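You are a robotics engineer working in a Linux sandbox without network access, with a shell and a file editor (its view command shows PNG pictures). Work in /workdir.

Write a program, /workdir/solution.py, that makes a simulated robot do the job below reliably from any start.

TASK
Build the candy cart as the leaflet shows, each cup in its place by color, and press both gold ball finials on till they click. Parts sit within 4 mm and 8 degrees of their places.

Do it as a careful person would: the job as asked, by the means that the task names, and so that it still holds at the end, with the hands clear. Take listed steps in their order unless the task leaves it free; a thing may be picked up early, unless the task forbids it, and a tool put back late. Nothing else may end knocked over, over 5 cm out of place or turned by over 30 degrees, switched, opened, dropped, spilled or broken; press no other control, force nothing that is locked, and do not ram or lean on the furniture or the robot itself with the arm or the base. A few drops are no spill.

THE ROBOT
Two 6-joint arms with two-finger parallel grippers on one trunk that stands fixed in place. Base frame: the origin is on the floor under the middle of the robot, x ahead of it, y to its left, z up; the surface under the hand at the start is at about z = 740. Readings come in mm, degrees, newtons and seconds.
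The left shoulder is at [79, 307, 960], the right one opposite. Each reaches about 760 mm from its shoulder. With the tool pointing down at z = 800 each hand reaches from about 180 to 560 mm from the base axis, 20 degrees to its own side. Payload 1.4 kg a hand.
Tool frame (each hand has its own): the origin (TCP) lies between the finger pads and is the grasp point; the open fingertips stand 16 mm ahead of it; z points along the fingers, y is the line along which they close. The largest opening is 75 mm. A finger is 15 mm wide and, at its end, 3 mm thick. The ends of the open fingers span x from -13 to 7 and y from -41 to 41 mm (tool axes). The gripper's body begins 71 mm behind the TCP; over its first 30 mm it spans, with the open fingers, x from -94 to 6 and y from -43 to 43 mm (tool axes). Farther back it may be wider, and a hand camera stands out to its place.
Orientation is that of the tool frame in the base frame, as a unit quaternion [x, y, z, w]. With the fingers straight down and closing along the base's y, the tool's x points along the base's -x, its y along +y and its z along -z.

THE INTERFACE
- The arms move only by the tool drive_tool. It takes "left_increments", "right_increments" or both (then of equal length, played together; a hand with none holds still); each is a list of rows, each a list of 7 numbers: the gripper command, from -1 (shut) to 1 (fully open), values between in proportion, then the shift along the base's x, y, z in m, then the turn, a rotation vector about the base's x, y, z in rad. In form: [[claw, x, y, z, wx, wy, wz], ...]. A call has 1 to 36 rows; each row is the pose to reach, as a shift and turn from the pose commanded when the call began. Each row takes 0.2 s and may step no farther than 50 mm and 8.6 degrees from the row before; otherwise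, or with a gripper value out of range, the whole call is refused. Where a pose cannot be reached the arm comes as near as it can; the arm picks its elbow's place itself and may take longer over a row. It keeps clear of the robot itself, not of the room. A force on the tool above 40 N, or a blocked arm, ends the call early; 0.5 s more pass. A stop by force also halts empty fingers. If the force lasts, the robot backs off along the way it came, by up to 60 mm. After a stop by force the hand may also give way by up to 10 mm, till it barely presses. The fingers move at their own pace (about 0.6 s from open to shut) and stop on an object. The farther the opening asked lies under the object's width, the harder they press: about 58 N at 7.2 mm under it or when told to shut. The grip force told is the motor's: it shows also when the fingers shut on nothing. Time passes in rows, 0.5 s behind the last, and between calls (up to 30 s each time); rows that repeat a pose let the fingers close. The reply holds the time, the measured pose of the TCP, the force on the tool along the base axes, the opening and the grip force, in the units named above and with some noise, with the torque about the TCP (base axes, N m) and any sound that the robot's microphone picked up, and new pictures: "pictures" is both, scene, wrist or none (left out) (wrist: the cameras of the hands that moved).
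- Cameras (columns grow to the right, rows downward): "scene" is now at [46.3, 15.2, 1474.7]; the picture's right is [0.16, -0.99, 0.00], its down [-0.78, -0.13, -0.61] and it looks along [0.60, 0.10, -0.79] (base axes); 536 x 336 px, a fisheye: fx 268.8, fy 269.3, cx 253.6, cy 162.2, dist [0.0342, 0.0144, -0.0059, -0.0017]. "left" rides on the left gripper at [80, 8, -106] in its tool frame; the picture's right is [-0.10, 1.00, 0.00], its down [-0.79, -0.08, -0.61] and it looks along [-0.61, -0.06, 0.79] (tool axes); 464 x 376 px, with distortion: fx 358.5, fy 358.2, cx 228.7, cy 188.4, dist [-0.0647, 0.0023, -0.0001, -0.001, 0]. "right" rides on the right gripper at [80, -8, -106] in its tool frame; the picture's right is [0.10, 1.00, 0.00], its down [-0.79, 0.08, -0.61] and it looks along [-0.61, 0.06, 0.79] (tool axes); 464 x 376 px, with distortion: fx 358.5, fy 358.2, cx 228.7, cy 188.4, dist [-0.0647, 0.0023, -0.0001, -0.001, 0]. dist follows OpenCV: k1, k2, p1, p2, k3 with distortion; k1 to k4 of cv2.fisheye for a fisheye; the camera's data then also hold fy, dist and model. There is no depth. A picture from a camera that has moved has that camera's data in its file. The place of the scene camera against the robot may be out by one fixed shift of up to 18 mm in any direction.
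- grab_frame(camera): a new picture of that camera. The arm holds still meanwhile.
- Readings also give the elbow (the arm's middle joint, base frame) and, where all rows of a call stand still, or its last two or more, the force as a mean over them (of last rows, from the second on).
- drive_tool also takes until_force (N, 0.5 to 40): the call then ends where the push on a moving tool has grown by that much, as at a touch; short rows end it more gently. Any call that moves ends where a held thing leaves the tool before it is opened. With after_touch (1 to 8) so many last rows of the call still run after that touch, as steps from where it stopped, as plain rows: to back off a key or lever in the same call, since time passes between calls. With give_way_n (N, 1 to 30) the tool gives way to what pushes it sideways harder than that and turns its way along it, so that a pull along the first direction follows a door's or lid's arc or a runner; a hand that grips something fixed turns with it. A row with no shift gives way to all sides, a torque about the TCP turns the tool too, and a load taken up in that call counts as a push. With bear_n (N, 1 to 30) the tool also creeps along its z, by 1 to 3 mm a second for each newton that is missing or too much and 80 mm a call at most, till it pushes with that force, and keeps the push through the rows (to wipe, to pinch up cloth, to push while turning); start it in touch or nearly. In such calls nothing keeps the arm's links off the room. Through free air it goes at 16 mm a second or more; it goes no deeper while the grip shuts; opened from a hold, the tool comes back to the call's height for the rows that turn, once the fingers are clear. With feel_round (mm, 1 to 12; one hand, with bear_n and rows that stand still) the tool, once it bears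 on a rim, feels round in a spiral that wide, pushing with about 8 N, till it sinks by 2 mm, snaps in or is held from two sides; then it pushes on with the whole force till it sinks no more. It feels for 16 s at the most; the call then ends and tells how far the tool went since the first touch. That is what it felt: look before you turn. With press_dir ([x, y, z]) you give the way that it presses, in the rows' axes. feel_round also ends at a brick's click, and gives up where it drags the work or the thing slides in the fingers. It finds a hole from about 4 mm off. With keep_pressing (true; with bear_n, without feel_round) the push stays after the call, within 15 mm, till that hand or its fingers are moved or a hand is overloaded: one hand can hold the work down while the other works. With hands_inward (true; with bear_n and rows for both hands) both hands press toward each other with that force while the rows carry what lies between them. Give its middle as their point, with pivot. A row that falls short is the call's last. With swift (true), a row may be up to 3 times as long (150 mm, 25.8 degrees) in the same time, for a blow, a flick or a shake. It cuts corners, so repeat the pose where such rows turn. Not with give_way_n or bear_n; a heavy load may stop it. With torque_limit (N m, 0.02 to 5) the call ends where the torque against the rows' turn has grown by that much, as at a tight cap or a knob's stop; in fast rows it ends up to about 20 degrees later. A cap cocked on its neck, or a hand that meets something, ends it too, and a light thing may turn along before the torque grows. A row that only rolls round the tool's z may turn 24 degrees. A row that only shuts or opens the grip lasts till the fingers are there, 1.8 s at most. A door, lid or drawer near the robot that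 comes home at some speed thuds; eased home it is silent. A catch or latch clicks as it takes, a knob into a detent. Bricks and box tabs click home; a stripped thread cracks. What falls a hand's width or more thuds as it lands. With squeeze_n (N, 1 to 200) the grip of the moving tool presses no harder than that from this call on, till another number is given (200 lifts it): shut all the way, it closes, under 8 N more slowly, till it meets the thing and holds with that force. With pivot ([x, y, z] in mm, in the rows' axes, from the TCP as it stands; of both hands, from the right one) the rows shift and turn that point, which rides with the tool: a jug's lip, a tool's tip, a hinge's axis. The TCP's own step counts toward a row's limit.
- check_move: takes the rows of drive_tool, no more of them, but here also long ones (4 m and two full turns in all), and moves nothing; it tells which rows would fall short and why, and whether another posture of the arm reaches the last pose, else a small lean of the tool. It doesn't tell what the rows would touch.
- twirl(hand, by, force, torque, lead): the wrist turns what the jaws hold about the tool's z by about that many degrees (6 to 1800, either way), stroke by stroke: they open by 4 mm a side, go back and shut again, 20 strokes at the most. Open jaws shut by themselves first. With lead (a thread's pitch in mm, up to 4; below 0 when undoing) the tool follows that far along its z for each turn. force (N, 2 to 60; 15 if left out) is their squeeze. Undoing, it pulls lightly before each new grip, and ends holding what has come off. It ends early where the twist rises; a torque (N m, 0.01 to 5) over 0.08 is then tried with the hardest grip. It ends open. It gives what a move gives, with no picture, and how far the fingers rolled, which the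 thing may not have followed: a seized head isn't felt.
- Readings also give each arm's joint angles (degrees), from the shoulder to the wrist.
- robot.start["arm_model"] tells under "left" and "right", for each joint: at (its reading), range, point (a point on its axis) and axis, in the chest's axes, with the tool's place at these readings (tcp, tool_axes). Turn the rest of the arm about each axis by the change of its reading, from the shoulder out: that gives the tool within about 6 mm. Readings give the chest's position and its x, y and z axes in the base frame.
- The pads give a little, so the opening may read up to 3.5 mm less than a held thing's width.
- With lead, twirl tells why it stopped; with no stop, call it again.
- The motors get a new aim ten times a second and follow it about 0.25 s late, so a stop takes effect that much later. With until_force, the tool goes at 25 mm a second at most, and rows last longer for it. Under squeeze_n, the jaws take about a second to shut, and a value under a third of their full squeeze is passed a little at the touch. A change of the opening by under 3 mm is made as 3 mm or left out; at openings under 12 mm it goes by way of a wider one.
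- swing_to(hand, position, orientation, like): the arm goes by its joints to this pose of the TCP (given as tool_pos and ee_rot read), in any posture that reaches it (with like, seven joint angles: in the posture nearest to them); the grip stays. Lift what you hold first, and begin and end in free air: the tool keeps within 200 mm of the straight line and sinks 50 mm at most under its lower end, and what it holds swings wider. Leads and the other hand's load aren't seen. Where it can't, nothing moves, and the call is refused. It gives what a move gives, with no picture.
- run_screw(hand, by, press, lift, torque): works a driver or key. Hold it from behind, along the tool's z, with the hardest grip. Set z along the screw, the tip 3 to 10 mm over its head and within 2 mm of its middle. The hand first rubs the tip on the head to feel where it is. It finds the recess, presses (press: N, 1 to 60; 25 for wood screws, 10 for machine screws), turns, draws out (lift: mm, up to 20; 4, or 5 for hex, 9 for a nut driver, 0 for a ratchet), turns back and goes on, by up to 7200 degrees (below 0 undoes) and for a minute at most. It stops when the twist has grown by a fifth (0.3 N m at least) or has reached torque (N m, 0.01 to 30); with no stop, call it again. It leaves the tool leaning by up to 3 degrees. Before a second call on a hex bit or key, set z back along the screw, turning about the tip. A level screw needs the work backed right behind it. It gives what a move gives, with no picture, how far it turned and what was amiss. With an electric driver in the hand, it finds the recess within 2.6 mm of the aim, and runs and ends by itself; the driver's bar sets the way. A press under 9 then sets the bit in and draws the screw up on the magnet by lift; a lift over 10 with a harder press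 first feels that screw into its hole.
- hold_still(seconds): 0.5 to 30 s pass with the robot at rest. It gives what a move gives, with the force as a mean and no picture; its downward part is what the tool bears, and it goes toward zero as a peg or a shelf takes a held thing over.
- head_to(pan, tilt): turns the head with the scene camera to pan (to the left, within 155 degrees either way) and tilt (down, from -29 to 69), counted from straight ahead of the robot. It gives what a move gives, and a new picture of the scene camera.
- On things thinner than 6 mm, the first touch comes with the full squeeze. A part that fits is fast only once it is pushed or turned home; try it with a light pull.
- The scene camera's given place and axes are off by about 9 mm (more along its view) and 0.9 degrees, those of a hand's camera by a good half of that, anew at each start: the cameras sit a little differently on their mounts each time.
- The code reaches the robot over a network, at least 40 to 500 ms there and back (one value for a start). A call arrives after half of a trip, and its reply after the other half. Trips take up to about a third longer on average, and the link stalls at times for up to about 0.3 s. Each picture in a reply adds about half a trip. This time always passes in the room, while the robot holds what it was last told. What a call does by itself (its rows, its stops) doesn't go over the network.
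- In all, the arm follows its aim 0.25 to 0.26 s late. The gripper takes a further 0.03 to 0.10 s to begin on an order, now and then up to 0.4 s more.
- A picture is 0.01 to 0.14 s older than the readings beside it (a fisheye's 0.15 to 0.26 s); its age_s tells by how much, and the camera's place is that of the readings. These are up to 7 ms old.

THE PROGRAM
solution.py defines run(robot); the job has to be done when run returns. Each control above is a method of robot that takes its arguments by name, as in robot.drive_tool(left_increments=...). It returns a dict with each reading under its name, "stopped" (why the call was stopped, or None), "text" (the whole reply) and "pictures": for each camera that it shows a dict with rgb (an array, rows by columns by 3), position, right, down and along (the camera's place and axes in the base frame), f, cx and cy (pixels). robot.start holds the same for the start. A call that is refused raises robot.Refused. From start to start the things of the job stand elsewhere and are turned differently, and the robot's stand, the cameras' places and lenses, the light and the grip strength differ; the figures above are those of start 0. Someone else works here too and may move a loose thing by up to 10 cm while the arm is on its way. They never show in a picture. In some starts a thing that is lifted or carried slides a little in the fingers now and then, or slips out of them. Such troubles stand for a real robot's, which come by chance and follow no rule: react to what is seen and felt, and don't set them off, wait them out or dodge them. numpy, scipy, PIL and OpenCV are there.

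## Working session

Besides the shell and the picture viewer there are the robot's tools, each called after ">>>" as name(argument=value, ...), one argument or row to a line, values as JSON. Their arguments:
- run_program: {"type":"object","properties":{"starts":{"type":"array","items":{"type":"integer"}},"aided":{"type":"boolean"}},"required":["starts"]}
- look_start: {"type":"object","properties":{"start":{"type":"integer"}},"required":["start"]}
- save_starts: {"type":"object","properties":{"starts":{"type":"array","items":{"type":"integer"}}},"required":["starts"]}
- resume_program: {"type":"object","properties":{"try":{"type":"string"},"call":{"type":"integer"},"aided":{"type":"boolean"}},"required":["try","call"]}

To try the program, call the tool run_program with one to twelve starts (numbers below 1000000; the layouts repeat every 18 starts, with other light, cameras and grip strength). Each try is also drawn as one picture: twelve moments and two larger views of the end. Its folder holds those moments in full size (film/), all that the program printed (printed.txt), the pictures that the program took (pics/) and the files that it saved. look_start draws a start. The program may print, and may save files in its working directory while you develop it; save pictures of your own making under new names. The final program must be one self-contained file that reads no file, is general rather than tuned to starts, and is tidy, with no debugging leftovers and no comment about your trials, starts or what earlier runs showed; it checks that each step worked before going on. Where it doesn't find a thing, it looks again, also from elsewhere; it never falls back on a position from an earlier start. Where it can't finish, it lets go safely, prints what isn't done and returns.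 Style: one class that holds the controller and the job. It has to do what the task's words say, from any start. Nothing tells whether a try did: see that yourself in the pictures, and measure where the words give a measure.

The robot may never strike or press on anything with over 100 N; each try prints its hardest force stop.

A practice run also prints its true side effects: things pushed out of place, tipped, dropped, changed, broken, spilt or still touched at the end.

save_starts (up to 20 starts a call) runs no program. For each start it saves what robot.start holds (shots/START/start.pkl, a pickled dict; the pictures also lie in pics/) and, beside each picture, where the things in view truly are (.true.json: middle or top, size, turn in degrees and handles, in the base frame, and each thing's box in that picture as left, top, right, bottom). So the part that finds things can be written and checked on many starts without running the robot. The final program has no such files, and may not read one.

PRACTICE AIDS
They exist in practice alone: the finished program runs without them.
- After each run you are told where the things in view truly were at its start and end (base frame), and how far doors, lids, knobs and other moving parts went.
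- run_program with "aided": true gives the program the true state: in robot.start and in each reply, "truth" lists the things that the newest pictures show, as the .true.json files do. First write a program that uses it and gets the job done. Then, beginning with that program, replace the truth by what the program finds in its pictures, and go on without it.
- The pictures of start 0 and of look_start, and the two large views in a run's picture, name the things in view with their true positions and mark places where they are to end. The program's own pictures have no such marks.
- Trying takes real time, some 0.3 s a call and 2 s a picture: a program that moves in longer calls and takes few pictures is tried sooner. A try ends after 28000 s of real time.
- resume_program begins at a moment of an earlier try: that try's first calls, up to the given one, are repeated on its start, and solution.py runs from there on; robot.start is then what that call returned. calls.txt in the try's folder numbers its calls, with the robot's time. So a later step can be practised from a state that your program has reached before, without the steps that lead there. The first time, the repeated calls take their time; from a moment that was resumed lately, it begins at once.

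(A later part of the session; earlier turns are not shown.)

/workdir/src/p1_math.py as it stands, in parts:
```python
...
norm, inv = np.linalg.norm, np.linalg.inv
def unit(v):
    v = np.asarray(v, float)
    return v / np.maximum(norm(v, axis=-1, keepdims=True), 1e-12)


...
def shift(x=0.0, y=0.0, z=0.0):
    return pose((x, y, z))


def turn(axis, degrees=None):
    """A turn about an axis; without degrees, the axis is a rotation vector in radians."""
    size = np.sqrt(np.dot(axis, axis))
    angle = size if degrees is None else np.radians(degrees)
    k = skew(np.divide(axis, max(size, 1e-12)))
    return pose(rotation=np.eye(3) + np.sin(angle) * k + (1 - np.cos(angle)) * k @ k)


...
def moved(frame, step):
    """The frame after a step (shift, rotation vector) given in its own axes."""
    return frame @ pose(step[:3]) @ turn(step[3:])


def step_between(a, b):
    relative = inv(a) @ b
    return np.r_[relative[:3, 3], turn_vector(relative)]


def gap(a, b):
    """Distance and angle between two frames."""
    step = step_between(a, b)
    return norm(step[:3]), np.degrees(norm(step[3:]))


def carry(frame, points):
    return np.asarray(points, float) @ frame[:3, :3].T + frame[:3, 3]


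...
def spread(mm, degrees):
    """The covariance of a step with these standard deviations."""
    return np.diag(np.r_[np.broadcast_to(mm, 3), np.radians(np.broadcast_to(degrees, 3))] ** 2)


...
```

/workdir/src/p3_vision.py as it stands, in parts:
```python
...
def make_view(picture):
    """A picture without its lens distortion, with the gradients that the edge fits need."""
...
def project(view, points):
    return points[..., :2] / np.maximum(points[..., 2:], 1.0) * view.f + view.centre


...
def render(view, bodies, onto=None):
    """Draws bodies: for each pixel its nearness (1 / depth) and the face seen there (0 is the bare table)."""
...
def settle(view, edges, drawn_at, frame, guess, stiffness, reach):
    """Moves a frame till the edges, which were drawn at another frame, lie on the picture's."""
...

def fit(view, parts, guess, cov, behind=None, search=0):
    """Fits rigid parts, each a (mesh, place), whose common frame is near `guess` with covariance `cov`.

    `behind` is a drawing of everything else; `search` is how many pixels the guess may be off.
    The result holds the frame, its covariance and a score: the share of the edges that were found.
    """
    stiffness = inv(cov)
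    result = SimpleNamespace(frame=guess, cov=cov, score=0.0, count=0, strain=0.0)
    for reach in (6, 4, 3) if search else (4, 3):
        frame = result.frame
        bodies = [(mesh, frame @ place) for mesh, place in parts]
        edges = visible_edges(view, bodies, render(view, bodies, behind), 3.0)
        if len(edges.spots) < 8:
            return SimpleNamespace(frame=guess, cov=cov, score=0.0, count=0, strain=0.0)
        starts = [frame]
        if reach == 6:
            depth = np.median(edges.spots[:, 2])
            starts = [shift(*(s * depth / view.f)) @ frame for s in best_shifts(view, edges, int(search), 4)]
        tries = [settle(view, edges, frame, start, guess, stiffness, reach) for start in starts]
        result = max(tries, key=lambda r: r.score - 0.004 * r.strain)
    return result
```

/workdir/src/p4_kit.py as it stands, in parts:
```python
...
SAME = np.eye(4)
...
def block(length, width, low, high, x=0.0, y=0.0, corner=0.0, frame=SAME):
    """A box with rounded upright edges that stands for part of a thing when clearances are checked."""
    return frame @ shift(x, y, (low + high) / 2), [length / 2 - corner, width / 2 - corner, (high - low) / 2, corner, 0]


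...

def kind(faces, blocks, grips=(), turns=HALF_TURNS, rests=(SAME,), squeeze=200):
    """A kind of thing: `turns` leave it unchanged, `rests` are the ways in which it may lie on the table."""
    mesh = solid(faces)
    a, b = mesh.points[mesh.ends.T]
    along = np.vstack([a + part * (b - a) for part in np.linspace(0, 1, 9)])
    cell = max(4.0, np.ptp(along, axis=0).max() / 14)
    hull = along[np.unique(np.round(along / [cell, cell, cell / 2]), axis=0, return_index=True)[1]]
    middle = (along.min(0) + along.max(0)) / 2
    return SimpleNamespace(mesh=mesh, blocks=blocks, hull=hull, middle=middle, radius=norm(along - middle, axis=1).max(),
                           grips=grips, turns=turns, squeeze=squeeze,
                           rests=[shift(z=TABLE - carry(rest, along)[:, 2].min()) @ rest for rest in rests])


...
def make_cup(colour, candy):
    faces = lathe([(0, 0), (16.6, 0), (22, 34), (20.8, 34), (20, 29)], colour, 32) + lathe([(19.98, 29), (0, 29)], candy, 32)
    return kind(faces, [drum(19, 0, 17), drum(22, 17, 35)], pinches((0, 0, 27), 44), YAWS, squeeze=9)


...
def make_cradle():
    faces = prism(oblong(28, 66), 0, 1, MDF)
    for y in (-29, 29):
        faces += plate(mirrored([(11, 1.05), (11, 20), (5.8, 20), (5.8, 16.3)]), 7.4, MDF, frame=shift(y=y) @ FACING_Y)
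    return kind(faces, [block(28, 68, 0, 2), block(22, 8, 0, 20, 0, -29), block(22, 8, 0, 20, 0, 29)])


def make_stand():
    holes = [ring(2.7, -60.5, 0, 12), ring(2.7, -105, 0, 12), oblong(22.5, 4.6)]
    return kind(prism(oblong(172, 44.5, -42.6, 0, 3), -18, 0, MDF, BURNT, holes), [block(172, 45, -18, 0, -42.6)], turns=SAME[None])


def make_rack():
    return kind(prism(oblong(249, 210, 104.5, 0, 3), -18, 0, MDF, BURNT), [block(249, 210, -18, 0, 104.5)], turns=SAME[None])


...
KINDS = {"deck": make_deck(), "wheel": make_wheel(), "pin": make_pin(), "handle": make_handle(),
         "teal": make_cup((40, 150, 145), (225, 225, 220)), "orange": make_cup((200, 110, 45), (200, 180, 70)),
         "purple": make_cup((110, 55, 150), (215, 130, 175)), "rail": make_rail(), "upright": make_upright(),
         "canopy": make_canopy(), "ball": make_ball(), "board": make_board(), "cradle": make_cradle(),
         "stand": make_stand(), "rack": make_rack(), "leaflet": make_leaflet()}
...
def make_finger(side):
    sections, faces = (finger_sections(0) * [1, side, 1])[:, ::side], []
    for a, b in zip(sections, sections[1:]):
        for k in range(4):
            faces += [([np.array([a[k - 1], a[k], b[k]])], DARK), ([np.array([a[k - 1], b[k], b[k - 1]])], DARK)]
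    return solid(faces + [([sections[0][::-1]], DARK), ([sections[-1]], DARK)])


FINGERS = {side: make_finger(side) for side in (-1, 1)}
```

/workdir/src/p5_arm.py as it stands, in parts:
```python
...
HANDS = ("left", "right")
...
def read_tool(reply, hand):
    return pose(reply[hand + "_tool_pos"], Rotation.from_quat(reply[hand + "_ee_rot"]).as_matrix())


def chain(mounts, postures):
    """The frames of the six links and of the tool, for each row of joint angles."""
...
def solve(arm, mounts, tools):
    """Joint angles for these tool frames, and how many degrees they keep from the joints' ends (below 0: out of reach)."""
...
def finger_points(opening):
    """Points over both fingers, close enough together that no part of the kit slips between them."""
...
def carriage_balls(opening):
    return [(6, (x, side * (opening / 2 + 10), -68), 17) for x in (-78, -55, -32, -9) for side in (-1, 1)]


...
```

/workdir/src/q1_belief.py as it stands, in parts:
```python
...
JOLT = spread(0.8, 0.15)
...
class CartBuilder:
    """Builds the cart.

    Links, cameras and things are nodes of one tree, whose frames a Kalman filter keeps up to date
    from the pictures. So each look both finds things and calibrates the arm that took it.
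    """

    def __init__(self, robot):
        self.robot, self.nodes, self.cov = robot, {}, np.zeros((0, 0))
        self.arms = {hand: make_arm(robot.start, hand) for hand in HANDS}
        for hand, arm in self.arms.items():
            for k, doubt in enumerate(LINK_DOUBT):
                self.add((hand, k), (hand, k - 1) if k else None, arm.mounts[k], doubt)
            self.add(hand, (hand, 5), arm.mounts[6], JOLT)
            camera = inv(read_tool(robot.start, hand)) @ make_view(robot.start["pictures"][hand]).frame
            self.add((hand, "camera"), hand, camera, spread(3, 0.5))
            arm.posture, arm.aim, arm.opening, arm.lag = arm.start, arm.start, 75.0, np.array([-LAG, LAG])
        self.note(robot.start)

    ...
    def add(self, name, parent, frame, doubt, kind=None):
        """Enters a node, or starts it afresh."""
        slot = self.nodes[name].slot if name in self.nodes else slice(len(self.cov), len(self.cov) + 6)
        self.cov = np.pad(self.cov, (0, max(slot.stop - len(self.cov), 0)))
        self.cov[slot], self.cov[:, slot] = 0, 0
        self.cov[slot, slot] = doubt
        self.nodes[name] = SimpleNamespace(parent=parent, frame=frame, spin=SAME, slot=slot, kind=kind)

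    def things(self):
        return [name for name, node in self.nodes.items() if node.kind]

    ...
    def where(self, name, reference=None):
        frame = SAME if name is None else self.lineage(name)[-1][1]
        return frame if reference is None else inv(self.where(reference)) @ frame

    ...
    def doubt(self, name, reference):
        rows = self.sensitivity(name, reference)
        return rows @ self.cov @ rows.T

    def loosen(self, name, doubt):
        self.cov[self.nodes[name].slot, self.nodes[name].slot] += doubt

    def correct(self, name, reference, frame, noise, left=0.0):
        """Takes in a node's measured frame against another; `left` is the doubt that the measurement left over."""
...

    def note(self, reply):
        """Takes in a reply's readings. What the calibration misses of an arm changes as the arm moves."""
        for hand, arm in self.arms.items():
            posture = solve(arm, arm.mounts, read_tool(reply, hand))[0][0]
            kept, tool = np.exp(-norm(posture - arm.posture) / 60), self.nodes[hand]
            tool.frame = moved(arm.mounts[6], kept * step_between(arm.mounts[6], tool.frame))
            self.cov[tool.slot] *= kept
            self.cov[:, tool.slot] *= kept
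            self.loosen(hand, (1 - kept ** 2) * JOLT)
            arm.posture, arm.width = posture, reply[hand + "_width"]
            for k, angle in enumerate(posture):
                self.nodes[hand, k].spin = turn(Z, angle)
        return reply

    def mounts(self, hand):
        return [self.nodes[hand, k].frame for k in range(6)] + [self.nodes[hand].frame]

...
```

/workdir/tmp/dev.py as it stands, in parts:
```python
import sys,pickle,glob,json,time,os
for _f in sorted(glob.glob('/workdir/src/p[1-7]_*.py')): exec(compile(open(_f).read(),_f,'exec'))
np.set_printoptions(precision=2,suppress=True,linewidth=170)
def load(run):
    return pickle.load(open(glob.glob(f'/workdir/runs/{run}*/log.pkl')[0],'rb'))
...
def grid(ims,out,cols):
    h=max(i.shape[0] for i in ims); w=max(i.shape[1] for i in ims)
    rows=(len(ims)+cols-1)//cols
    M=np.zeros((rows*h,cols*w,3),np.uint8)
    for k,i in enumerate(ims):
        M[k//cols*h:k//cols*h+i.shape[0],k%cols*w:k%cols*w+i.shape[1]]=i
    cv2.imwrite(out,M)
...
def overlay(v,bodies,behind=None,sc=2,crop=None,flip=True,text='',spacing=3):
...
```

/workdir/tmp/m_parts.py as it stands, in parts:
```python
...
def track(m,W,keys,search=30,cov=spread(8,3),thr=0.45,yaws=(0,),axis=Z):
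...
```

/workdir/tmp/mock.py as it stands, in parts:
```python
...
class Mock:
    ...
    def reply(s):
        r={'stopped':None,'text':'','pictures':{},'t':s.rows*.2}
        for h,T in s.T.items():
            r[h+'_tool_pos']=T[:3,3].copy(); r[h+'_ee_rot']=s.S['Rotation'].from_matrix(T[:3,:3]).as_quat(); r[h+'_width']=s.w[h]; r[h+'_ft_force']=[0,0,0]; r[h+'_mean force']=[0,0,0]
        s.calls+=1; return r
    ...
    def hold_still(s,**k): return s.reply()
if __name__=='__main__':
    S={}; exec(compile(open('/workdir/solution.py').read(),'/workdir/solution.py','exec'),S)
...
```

```bash
cd /workdir; python3 - <<'E'
s=open('src/p3_vision.py').read()
s=s.replace('''def fit(view, parts, guess, cov, behind=None, search=0):''','''def fit(view, parts, guess, cov, behind=None, search=0, start=None):''')
s=s.replace('''    result = SimpleNamespace(frame=guess, cov=cov, score=0.0, count=0, strain=0.0)
    for reach''','''    result = SimpleNamespace(frame=guess if start is None else start)
    for reach''')
s=s.replace("starts = [shift(*(s * depth / view.f)) @ frame for s in","starts = [shift(*(s * depth / view.f)) @ frame for s in")
s=s.replace("        starts = [frame]\n        if reach == 6:","        starts = [frame]\n        if reach == 6:")
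s=s.replace("tries = [settle(view, edges, frame, start, guess, stiffness, reach) for start in starts]\n        result = max(tries, key=lambda r: r.score - 0.004 * r.strain)",
"result = max((settle(view, edges, frame, begin, guess, stiffness, reach) for begin in starts), key=merit)")
s=s.replace('''def fit(view''','''def merit(result):
    return result.score - 0.004 * result.strain


def fit(view''')
open('src/p3_vision.py','w').write(s)
s=open('src/p4_kit.py').read()
s=s.replace("rests=(SAME,), squeeze=200):","rests=(SAME,), squeeze=200, rough=0.1):")
s=s.replace('''`rests` are the ways in which it may lie on the table."""''','''`rests` are the ways in which it may lie on the table,
    and its shape is known to within `rough`."""''')
s=s.replace("squeeze=squeeze,\n","squeeze=squeeze, rough=rough,\n")
s=s.replace("YAWS, squeeze=9)","YAWS, squeeze=9, rough=0.5)")
s=s.replace("block(22, 8, 0, 20, 0, 29)])","block(22, 8, 0, 20, 0, 29)], rough=1.5)")
s=s.replace("-42.6)], turns=SAME[None])","-42.6)], turns=SAME[None], rough=0.5)")
s=s.replace("104.5)], turns=SAME[None])","104.5)], turns=SAME[None], rough=0.5)")
s=s.replace("                turns=SAME[None])","                turns=SAME[None], rough=6)")
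s=s.replace('''FINGERS = {side: make_finger(side) for side in (-1, 1)}
''','''FINGERS = {side: make_finger(side) for side in (-1, 1)}
GRIPPER = SimpleNamespace(middle=np.array([0, 0, -15.0]), radius=50, rough=0.5)
''')
open('src/p4_kit.py','w').write(s)
s=open('src/q1_belief.py').read()
a=s.index("    def note(self"); b=s.index("    def mounts(self")
s=s[:a]+'''    def track(self, hand, tool):
        """Takes in a reading of the tool's frame. What the calibration misses changes as the arm moves."""
        arm, node = self.arms[hand], self.nodes[hand]
        posture = solve(arm, arm.mounts, tool)[0][0]
        kept = np.exp(-norm(posture - arm.posture) / 60)
        node.frame = moved(arm.mounts[6], kept * step_between(arm.mounts[6], node.frame))
        self.cov[node.slot] *= kept
        self.cov[:, node.slot] *= kept
        self.loosen(hand, (1 - kept ** 2) * JOLT)
        arm.posture = posture
        for k, angle in enumerate(posture):
            self.nodes[hand, k].spin = turn(Z, angle)

    def note(self, reply):
        for hand, arm in self.arms.items():
            self.track(hand, read_tool(reply, hand))
            arm.width = reply[hand + "_width"]
        return reply

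'''+s[b:]
s=s.replace('''            camera = inv(read_tool(robot.start, hand)) @ make_view(robot.start["pictures"][hand]).frame
            self.add((hand, "camera"), hand, camera, spread(3, 0.5))''','''            arm.camera = inv(read_tool(robot.start, hand)) @ make_view(robot.start["pictures"][hand]).frame
            self.add((hand, "camera"), hand, arm.camera, spread(3, 0.5))''')
open('src/q1_belief.py','w').write(s)
E
cat > src/q3_look.py <<'E'
    # ------------------------------------------------------------ looking

    def snap(self, camera):
        view = make_view(self.robot.grab_frame(camera=camera)["pictures"][camera])
        view.camera = (camera, "camera")
        if camera in HANDS:
            self.track(camera, view.frame @ inv(self.arms[camera].camera))
        elif view.camera not in self.nodes or gap(view.frame, self.where(view.camera))[1] > 5:
            self.add(view.camera, None, view.frame, spread(9, 0.8))
        return view

    def family(self, name):
        """A thing and all things that go with it."""
        return [name] + [member for other in self.things() if self.nodes[other].parent == name for member in self.family(other)]

    def bodies(self, names, reference):
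        bodies = []
        for name in names:
            frame = self.where(name, reference)
            if name in HANDS:
                bodies += [(FINGERS[side], frame @ shift(y=side * self.arms[name].width / 2)) for side in FINGERS]
            else:
                bodies.append((self.nodes[name].kind.mesh, frame))
        return bodies

    def shape(self, name):
        return GRIPPER if name in HANDS else self.nodes[name].kind

    def in_view(self, view, name):
        shape = self.shape(name)
        centre = carry(self.where(name, view.camera), shape.middle)
        return (np.abs(centre[:2]) < centre[2] * view.size / (2 * view.f) + 1.3 * shape.radius).all()

    def scenery(self, view, skip=()):
        """A drawing of what the picture should show, without the skipped things. The arms only hide what is behind them."""
        names = [name for name in (*self.things(), *HANDS) if name not in skip and self.in_view(view, name)]
        drawn = render(view, self.bodies(names, view.camera))
        drawn.names = [name for name in names for _ in range(2 if name in HANDS else 1)]
        for hand in HANDS:
            points, radii = self.outline(hand, self.arms[hand].posture, self.arms[hand].width, fingers=False)
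            for point, radius in zip(carry(inv(self.where(view.camera)), points[0]), radii):
                if point[2] > radius + 15:
                    disc = np.zeros(view.valid.shape, np.uint8)
                    cv2.circle(disc, project(view, point).astype(int).tolist(), int(view.f * radius / point[2]), 1, -1)
                    np.maximum(drawn.near, disc / np.float32(point[2] - radius / 2), out=drawn.near)
        return drawn

    def observe(self, view, name, slack=0.0):
        """Fits a thing to a picture and, if it is found, takes the result in. `slack` is doubt to be added for the try.

        Returns True where it was found, False where it is missing, and None where the picture can't tell.
        """
        shape, guess = self.shape(name), self.where(name, view.camera)
        centre = carry(guess, shape.middle)
        ray, pixel = guess[:3, :3].T @ unit(centre), norm(centre) / view.f
        size = min(shape.radius, 120) / pixel
        noise = spread(np.hypot(shape.rough, 0.25 * pixel), np.degrees((0.3 + shape.rough / pixel / 2) / size))
        noise[:3, :3] += np.outer(ray, ray) * (np.hypot(0.5, shape.rough / pixel / 2) * norm(centre) / size) ** 2
        cov = self.doubt(name, view.camera) + noise + slack
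        search = min(2.5 * np.sqrt(np.trace(cov[:3, :3]) - ray @ cov[:3, :3] @ ray) / pixel, 60)
        twist = cov[3:, 3:] @ ray / np.sqrt(ray @ cov[3:, 3:] @ ray)
        names = self.family(name) if search > 8 and name not in HANDS else [name]
        parts, behind = self.bodies(names, name), self.scenery(view, names)
        starts = [guess @ turn(k * twist) for k in ((0, -1.2, 1.2) if norm(twist) * size > 4 else (0,))]
        result = max((fit(view, parts, guess, cov, behind, search * (search > 2.5), start) for start in starts), key=merit)
        if search > 8 and result.count:
            result = fit(view, parts, guess, cov, behind, 3, result.frame)
        self.report(view, name, result, search)
        if result.count < 20:
            return None
        if merit(result) < 0.42:
            return False
        self.loosen(name, slack)
        self.correct(name, view.camera, result.frame, noise, result.cov)
        return True

    def report(self, *_):
        pass

    def shown(self, view):
        """The things that the picture should show, the largest first."""
        drawn = self.scenery(view)
        owners = np.searchsorted(drawn.firsts, drawn.face[drawn.face > 0], "right") - 1
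        areas = np.bincount(owners, minlength=len(drawn.names))
        return [drawn.names[k] for k in np.argsort(-areas) if areas[k] > 60 and drawn.names[k] not in HANDS]

E
cat > src/q4_plan.py <<'E'
    # ------------------------------------------------------------ planning

    def outline(self, hand, postures, opening, fingers=True):
        """Balls that enclose an arm at these postures: their places and their radii."""
        links, places, radii = map(np.array, zip(*self.arms[hand].balls, *carriage_balls(opening)))
        if fingers:
            points = finger_points(opening)
            links, places, radii = np.r_[links, [6] * len(points)], np.vstack([places, points]), np.r_[radii, np.zeros(len(points))]
        frames = chain(self.mounts(hand), postures)
        return np.concatenate([places[links == k] @ frames[:, k, :3, :3].transpose(0, 2, 1) + frames[:, k, None, :3, 3]
                               for k in np.unique(links)], 1), radii

E
cd tmp; sed -i "s#glob.glob('/workdir/src/p\[1-7\]_\*.py')): exec(compile(open(_f).read(),_f,'exec'))#glob.glob('/workdir/src/p*_*.py')): exec(compile(open(_f).read(),_f,'exec'))\nopen('/workdir/tmp/_cls.py','w').write(''.join(open(f).read() for f in sorted(glob.glob('/workdir/src/q*_*.py')))); exec(compile(open('/workdir/tmp/_cls.py').read(),'/workdir/tmp/_cls.py','exec'))#" dev.py
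cat > surv.py <<'E'
from dev import *
def slog(s): return load(f'01[67]_start{s}/..//01[67]_start{s}/')
def slog(s): return pickle.load(open(glob.glob(f'/workdir/runs/01[67]_start{s}/log.pkl')[0],'rb'))
def truth(st,log):
    T={}
    for r in [st]+log:
        for t in r.get('truth',[]): T[(t['name'],tuple(np.round(np.array(t['centre'])/6)))]=t
    L=[]
    for t in T.values():
        if not any(u['name']==t['name'] and norm(np.subtract(u['centre'],t['centre']))<8 for u in L): L.append(t)
    G=lambda n:[t for t in L if n in t['name']]
    F=lambda t,z,dx=0,dy=0:shift(*t['centre'][:2],z)@turn(Z,t['yaw']+dy)@shift(dx)
    W={}
    w=np.mean([t['centre'] for t in G('cart wheel')],0); W['rack']=shift(w[0],w[1],758)
    W['deck']=F(G('deck')[0],806,23); W['canopy']=F(G('canopy')[0],757.3); W['stand']=F(G('chalk')[0],758); W['cradle']=F(G('cart handle')[0],740)
    lf=[t for t in G('leaflet') if abs(t['centre'][1])<350][0]; W['leaflet']=F(lf,740,-80,90)
    for c in('teal','orange','purple'): W[c]=F(G(c+' candy')[0],740)
    for k,t in enumerate(G('axle pin')): W[f'pin {k+1}']=F(t,740) if t['centre'][2]>750 else F(t,746.4)@turn(Y,90)@shift(z=-14.5)
    for k,t in enumerate(G('finial')): W[f'ball {k+1}']=F(t,740)
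    return W
class Replay:
    def __init__(s,st,log): s.start=st; s.log=log; s.k=0
    def grab_frame(s,camera): return s.log[s.k]
FLAT=lambda mm,deg:spread((mm,mm,0.1),(0.05,0.05,deg))
Q=turn(Z,-90)
RACKED={'wheel 1':('rack',shift(0,52,33)@Q),'wheel 2':('rack',shift(0,-52,33)@Q),'rail 1':('rack',shift(60)@Q),'rail 2':('rack',shift(120)@Q),'upright 1':('rack',shift(185,45)@Q),'upright 2':('rack',shift(185,-45)@Q),'board':('stand',SAME),'handle':('cradle',shift(z=21))}
def populate(b,W,mm=8,deg=2,noise=1):
    for n,T in W.items(): b.add(n,None,moved(T,noise*np.random.randn(6)*[mm,mm,0,0,0,deg/57]*.7),FLAT(mm,deg),KINDS[n.split()[0]])
    for n,(p,T) in RACKED.items(): b.add(n,p,T,spread(.7,(1,13 if 'wheel' in n else .5,.5)),KINDS[n.split()[0]])
if __name__=='__main__':
  for s in map(int,sys.argv[1:]):
    st,log=slog(s); W=truth(st,log); R=Replay(st,log); b=CartBuilder(R); np.random.seed(s); populate(b,W); t=time.time(); ims=[]; views=[]
    def rep(v,n,r,search): print(f'{n}:{r.score:.2f}/{r.count}/{r.strain:.0f}/s{search:.0f}',end=' ')
    if len(sys.argv)==2: b.report=rep
    for R.k,r in enumerate(log):
        b.note(r); c=list(r['pictures'])[0]; v=b.snap(c); v.cam=c
        for n in ([c] if c in HANDS else [])+b.shown(v): b.observe(v,n)
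        if len(sys.argv)==2:
            print(); ims.append(overlay(v,b.bodies(b.things()+list(HANDS),v.camera),sc=1 if c!='scene' else .55))
    E={n:step_between(W[n],b.where(n))*[1,1,1,57.3,57.3,57.3] for n in W}
    print(s,round(time.time()-t),len(W),{n:(b.where(n)[:2,3]-W[n][:2,3]).round(1).tolist() for n in W if n not in('teal','purple')})
    pickle.dump((b.nodes,b.cov,b.arms),open(f'w{s}.pkl','wb'))
    if ims: grid(ims,'a.png',4)
E
python3 surv.py 0
```

```text
leaflet:0.92/178/0/s23 rack:0.54/512/1/s14 deck:0.60/255/4/s14 canopy:0.67/239/1/s11 stand:0.73/95/1/s13 wheel 1:0.41/79/0/s2 wheel 2:0.40/77/0/s2 upright 1:0.55/49/0/s2 upright 2:0.50/47/0/s2 rail 1:0.41/48/1/s2 rail 2:0.49/74/0/s2 purple:0.89/17/2/s12 orange:0.83/23/2/s11 handle:0.42/41/2/s13 teal:0.88/22/0/s11 board:0.47/27/0/s2 cradle:0.45/66/3/s13 ball 1:0.77/10/4/s11 ball 2:0.79/10/2/s10 
left:0.63/442/1/s34 rack:0.58/1098/8/s60 leaflet:0.61/43/0/s22 upright 1:0.62/167/3/s5 upright 2:0.65/146/1/s4 wheel 2:0.56/203/1/s4 wheel 1:0.48/53/3/s4 rail 2:0.62/198/4/s3 rail 1:0.55/190/0/s3 deck:0.81/29/0/s5 
left:0.60/422/0/s7 leaflet:0.95/167/2/s26 deck:0.73/465/5/s8 rack:0.90/108/3/s5 upright 2:0.65/159/2/s4 teal:0.59/27/0/s4 
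left:0.61/422/0/s6 leaflet:0.90/178/1/s24 deck:0.80/814/1/s10 canopy:0.68/201/1/s4 teal:0.71/45/1/s4 rack:0.83/47/1/s3 
left:0.62/425/0/s6 deck:0.71/288/6/s7 stand:0.78/109/0/s4 cradle:0.59/202/1/s10 handle:0.49/109/1/s6 purple:0.39/19/2/s20 board:0.09/17/0/s3 pin 2:0.55/27/1/s26 pin 1:0.43/18/0/s20 
left:0.61/429/0/s6 rack:0.87/84/2/s5 deck:0.59/428/3/s3 leaflet:0.00/0/0/s19 rail 1:0.58/238/4/s3 wheel 2:0.48/142/2/s3 rail 2:0.64/156/0/s2 handle:0.50/107/1/s3 upright 2:0.51/20/1/s2 cradle:0.66/63/1/s6 stand:0.95/19/0/s3 purple:0.00/0/0/s16 
right:0.42/461/13/s34 stand:0.76/187/3/s60 purple:0.72/125/2/s27 teal:0.69/99/0/s6 canopy:0.61/143/1/s5 orange:0.62/116/1/s7 board:0.53/86/1/s4 ball 1:0.94/29/1/s33 ball 2:0.95/28/2/s33 
right:0.42/433/13/s31 canopy:0.82/780/5/s9 leaflet:0.95/63/1/s14 teal:0.66/134/1/s3 orange:0.46/23/0/s4 
right:0.39/434/13/s28 leaflet:0.93/70/1/s23 canopy:0.82/821/4/s11 teal:0.63/74/1/s4 deck:0.72/74/3/s4 
right:0.63/436/4/s25 deck:0.80/754/3/s7 leaflet:0.95/122/0/s18 rack:0.92/148/1/s3 handle:0.56/136/1/s2 upright 2:0.75/63/0/s2 cradle:0.71/95/1/s6 upright 1:0.72/11/0/s2 canopy:0.61/59/0/s2 wheel 1:0.50/43/1/s2 wheel 2:0.54/52/1/s2 
right:0.65/416/1/s7 deck:0.73/178/5/s5 stand:0.93/113/1/s4 rack:0.00/0/0/s3 handle:0.56/100/1/s2 cradle:0.71/72/1/s6 pin 2:0.71/30/0/s4 wheel 2:0.00/0/0/s2 
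right:0.65/414/0/s6 stand:0.92/188/2/s5 canopy:0.00/0/0/s3 deck:0.80/144/3/s3 purple:0.70/119/0/s4 teal:0.68/103/1/s3 board:0.73/76/0/s3 ball 1:0.93/28/1/s3 ball 2:0.83/28/2/s2 pin 2:0.63/34/0/s3 pin 1:0.69/29/0/s33 
0 6 13 {'rack': [1.5, 2.6], 'deck': [1.2, 2.2], 'canopy': [1.2, 2.0], 'stand': [1.0, 1.2], 'cradle': [1.1, 2.6], 'leaflet': [-11.6, 2.4], 'orange': [2.0, 0.8], 'pin 1': [0.4, 1.8], 'pin 2': [0.7, 1.8], 'ball 1': [0.9, 0.8], 'ball 2': [1.1, 0.3]}
```

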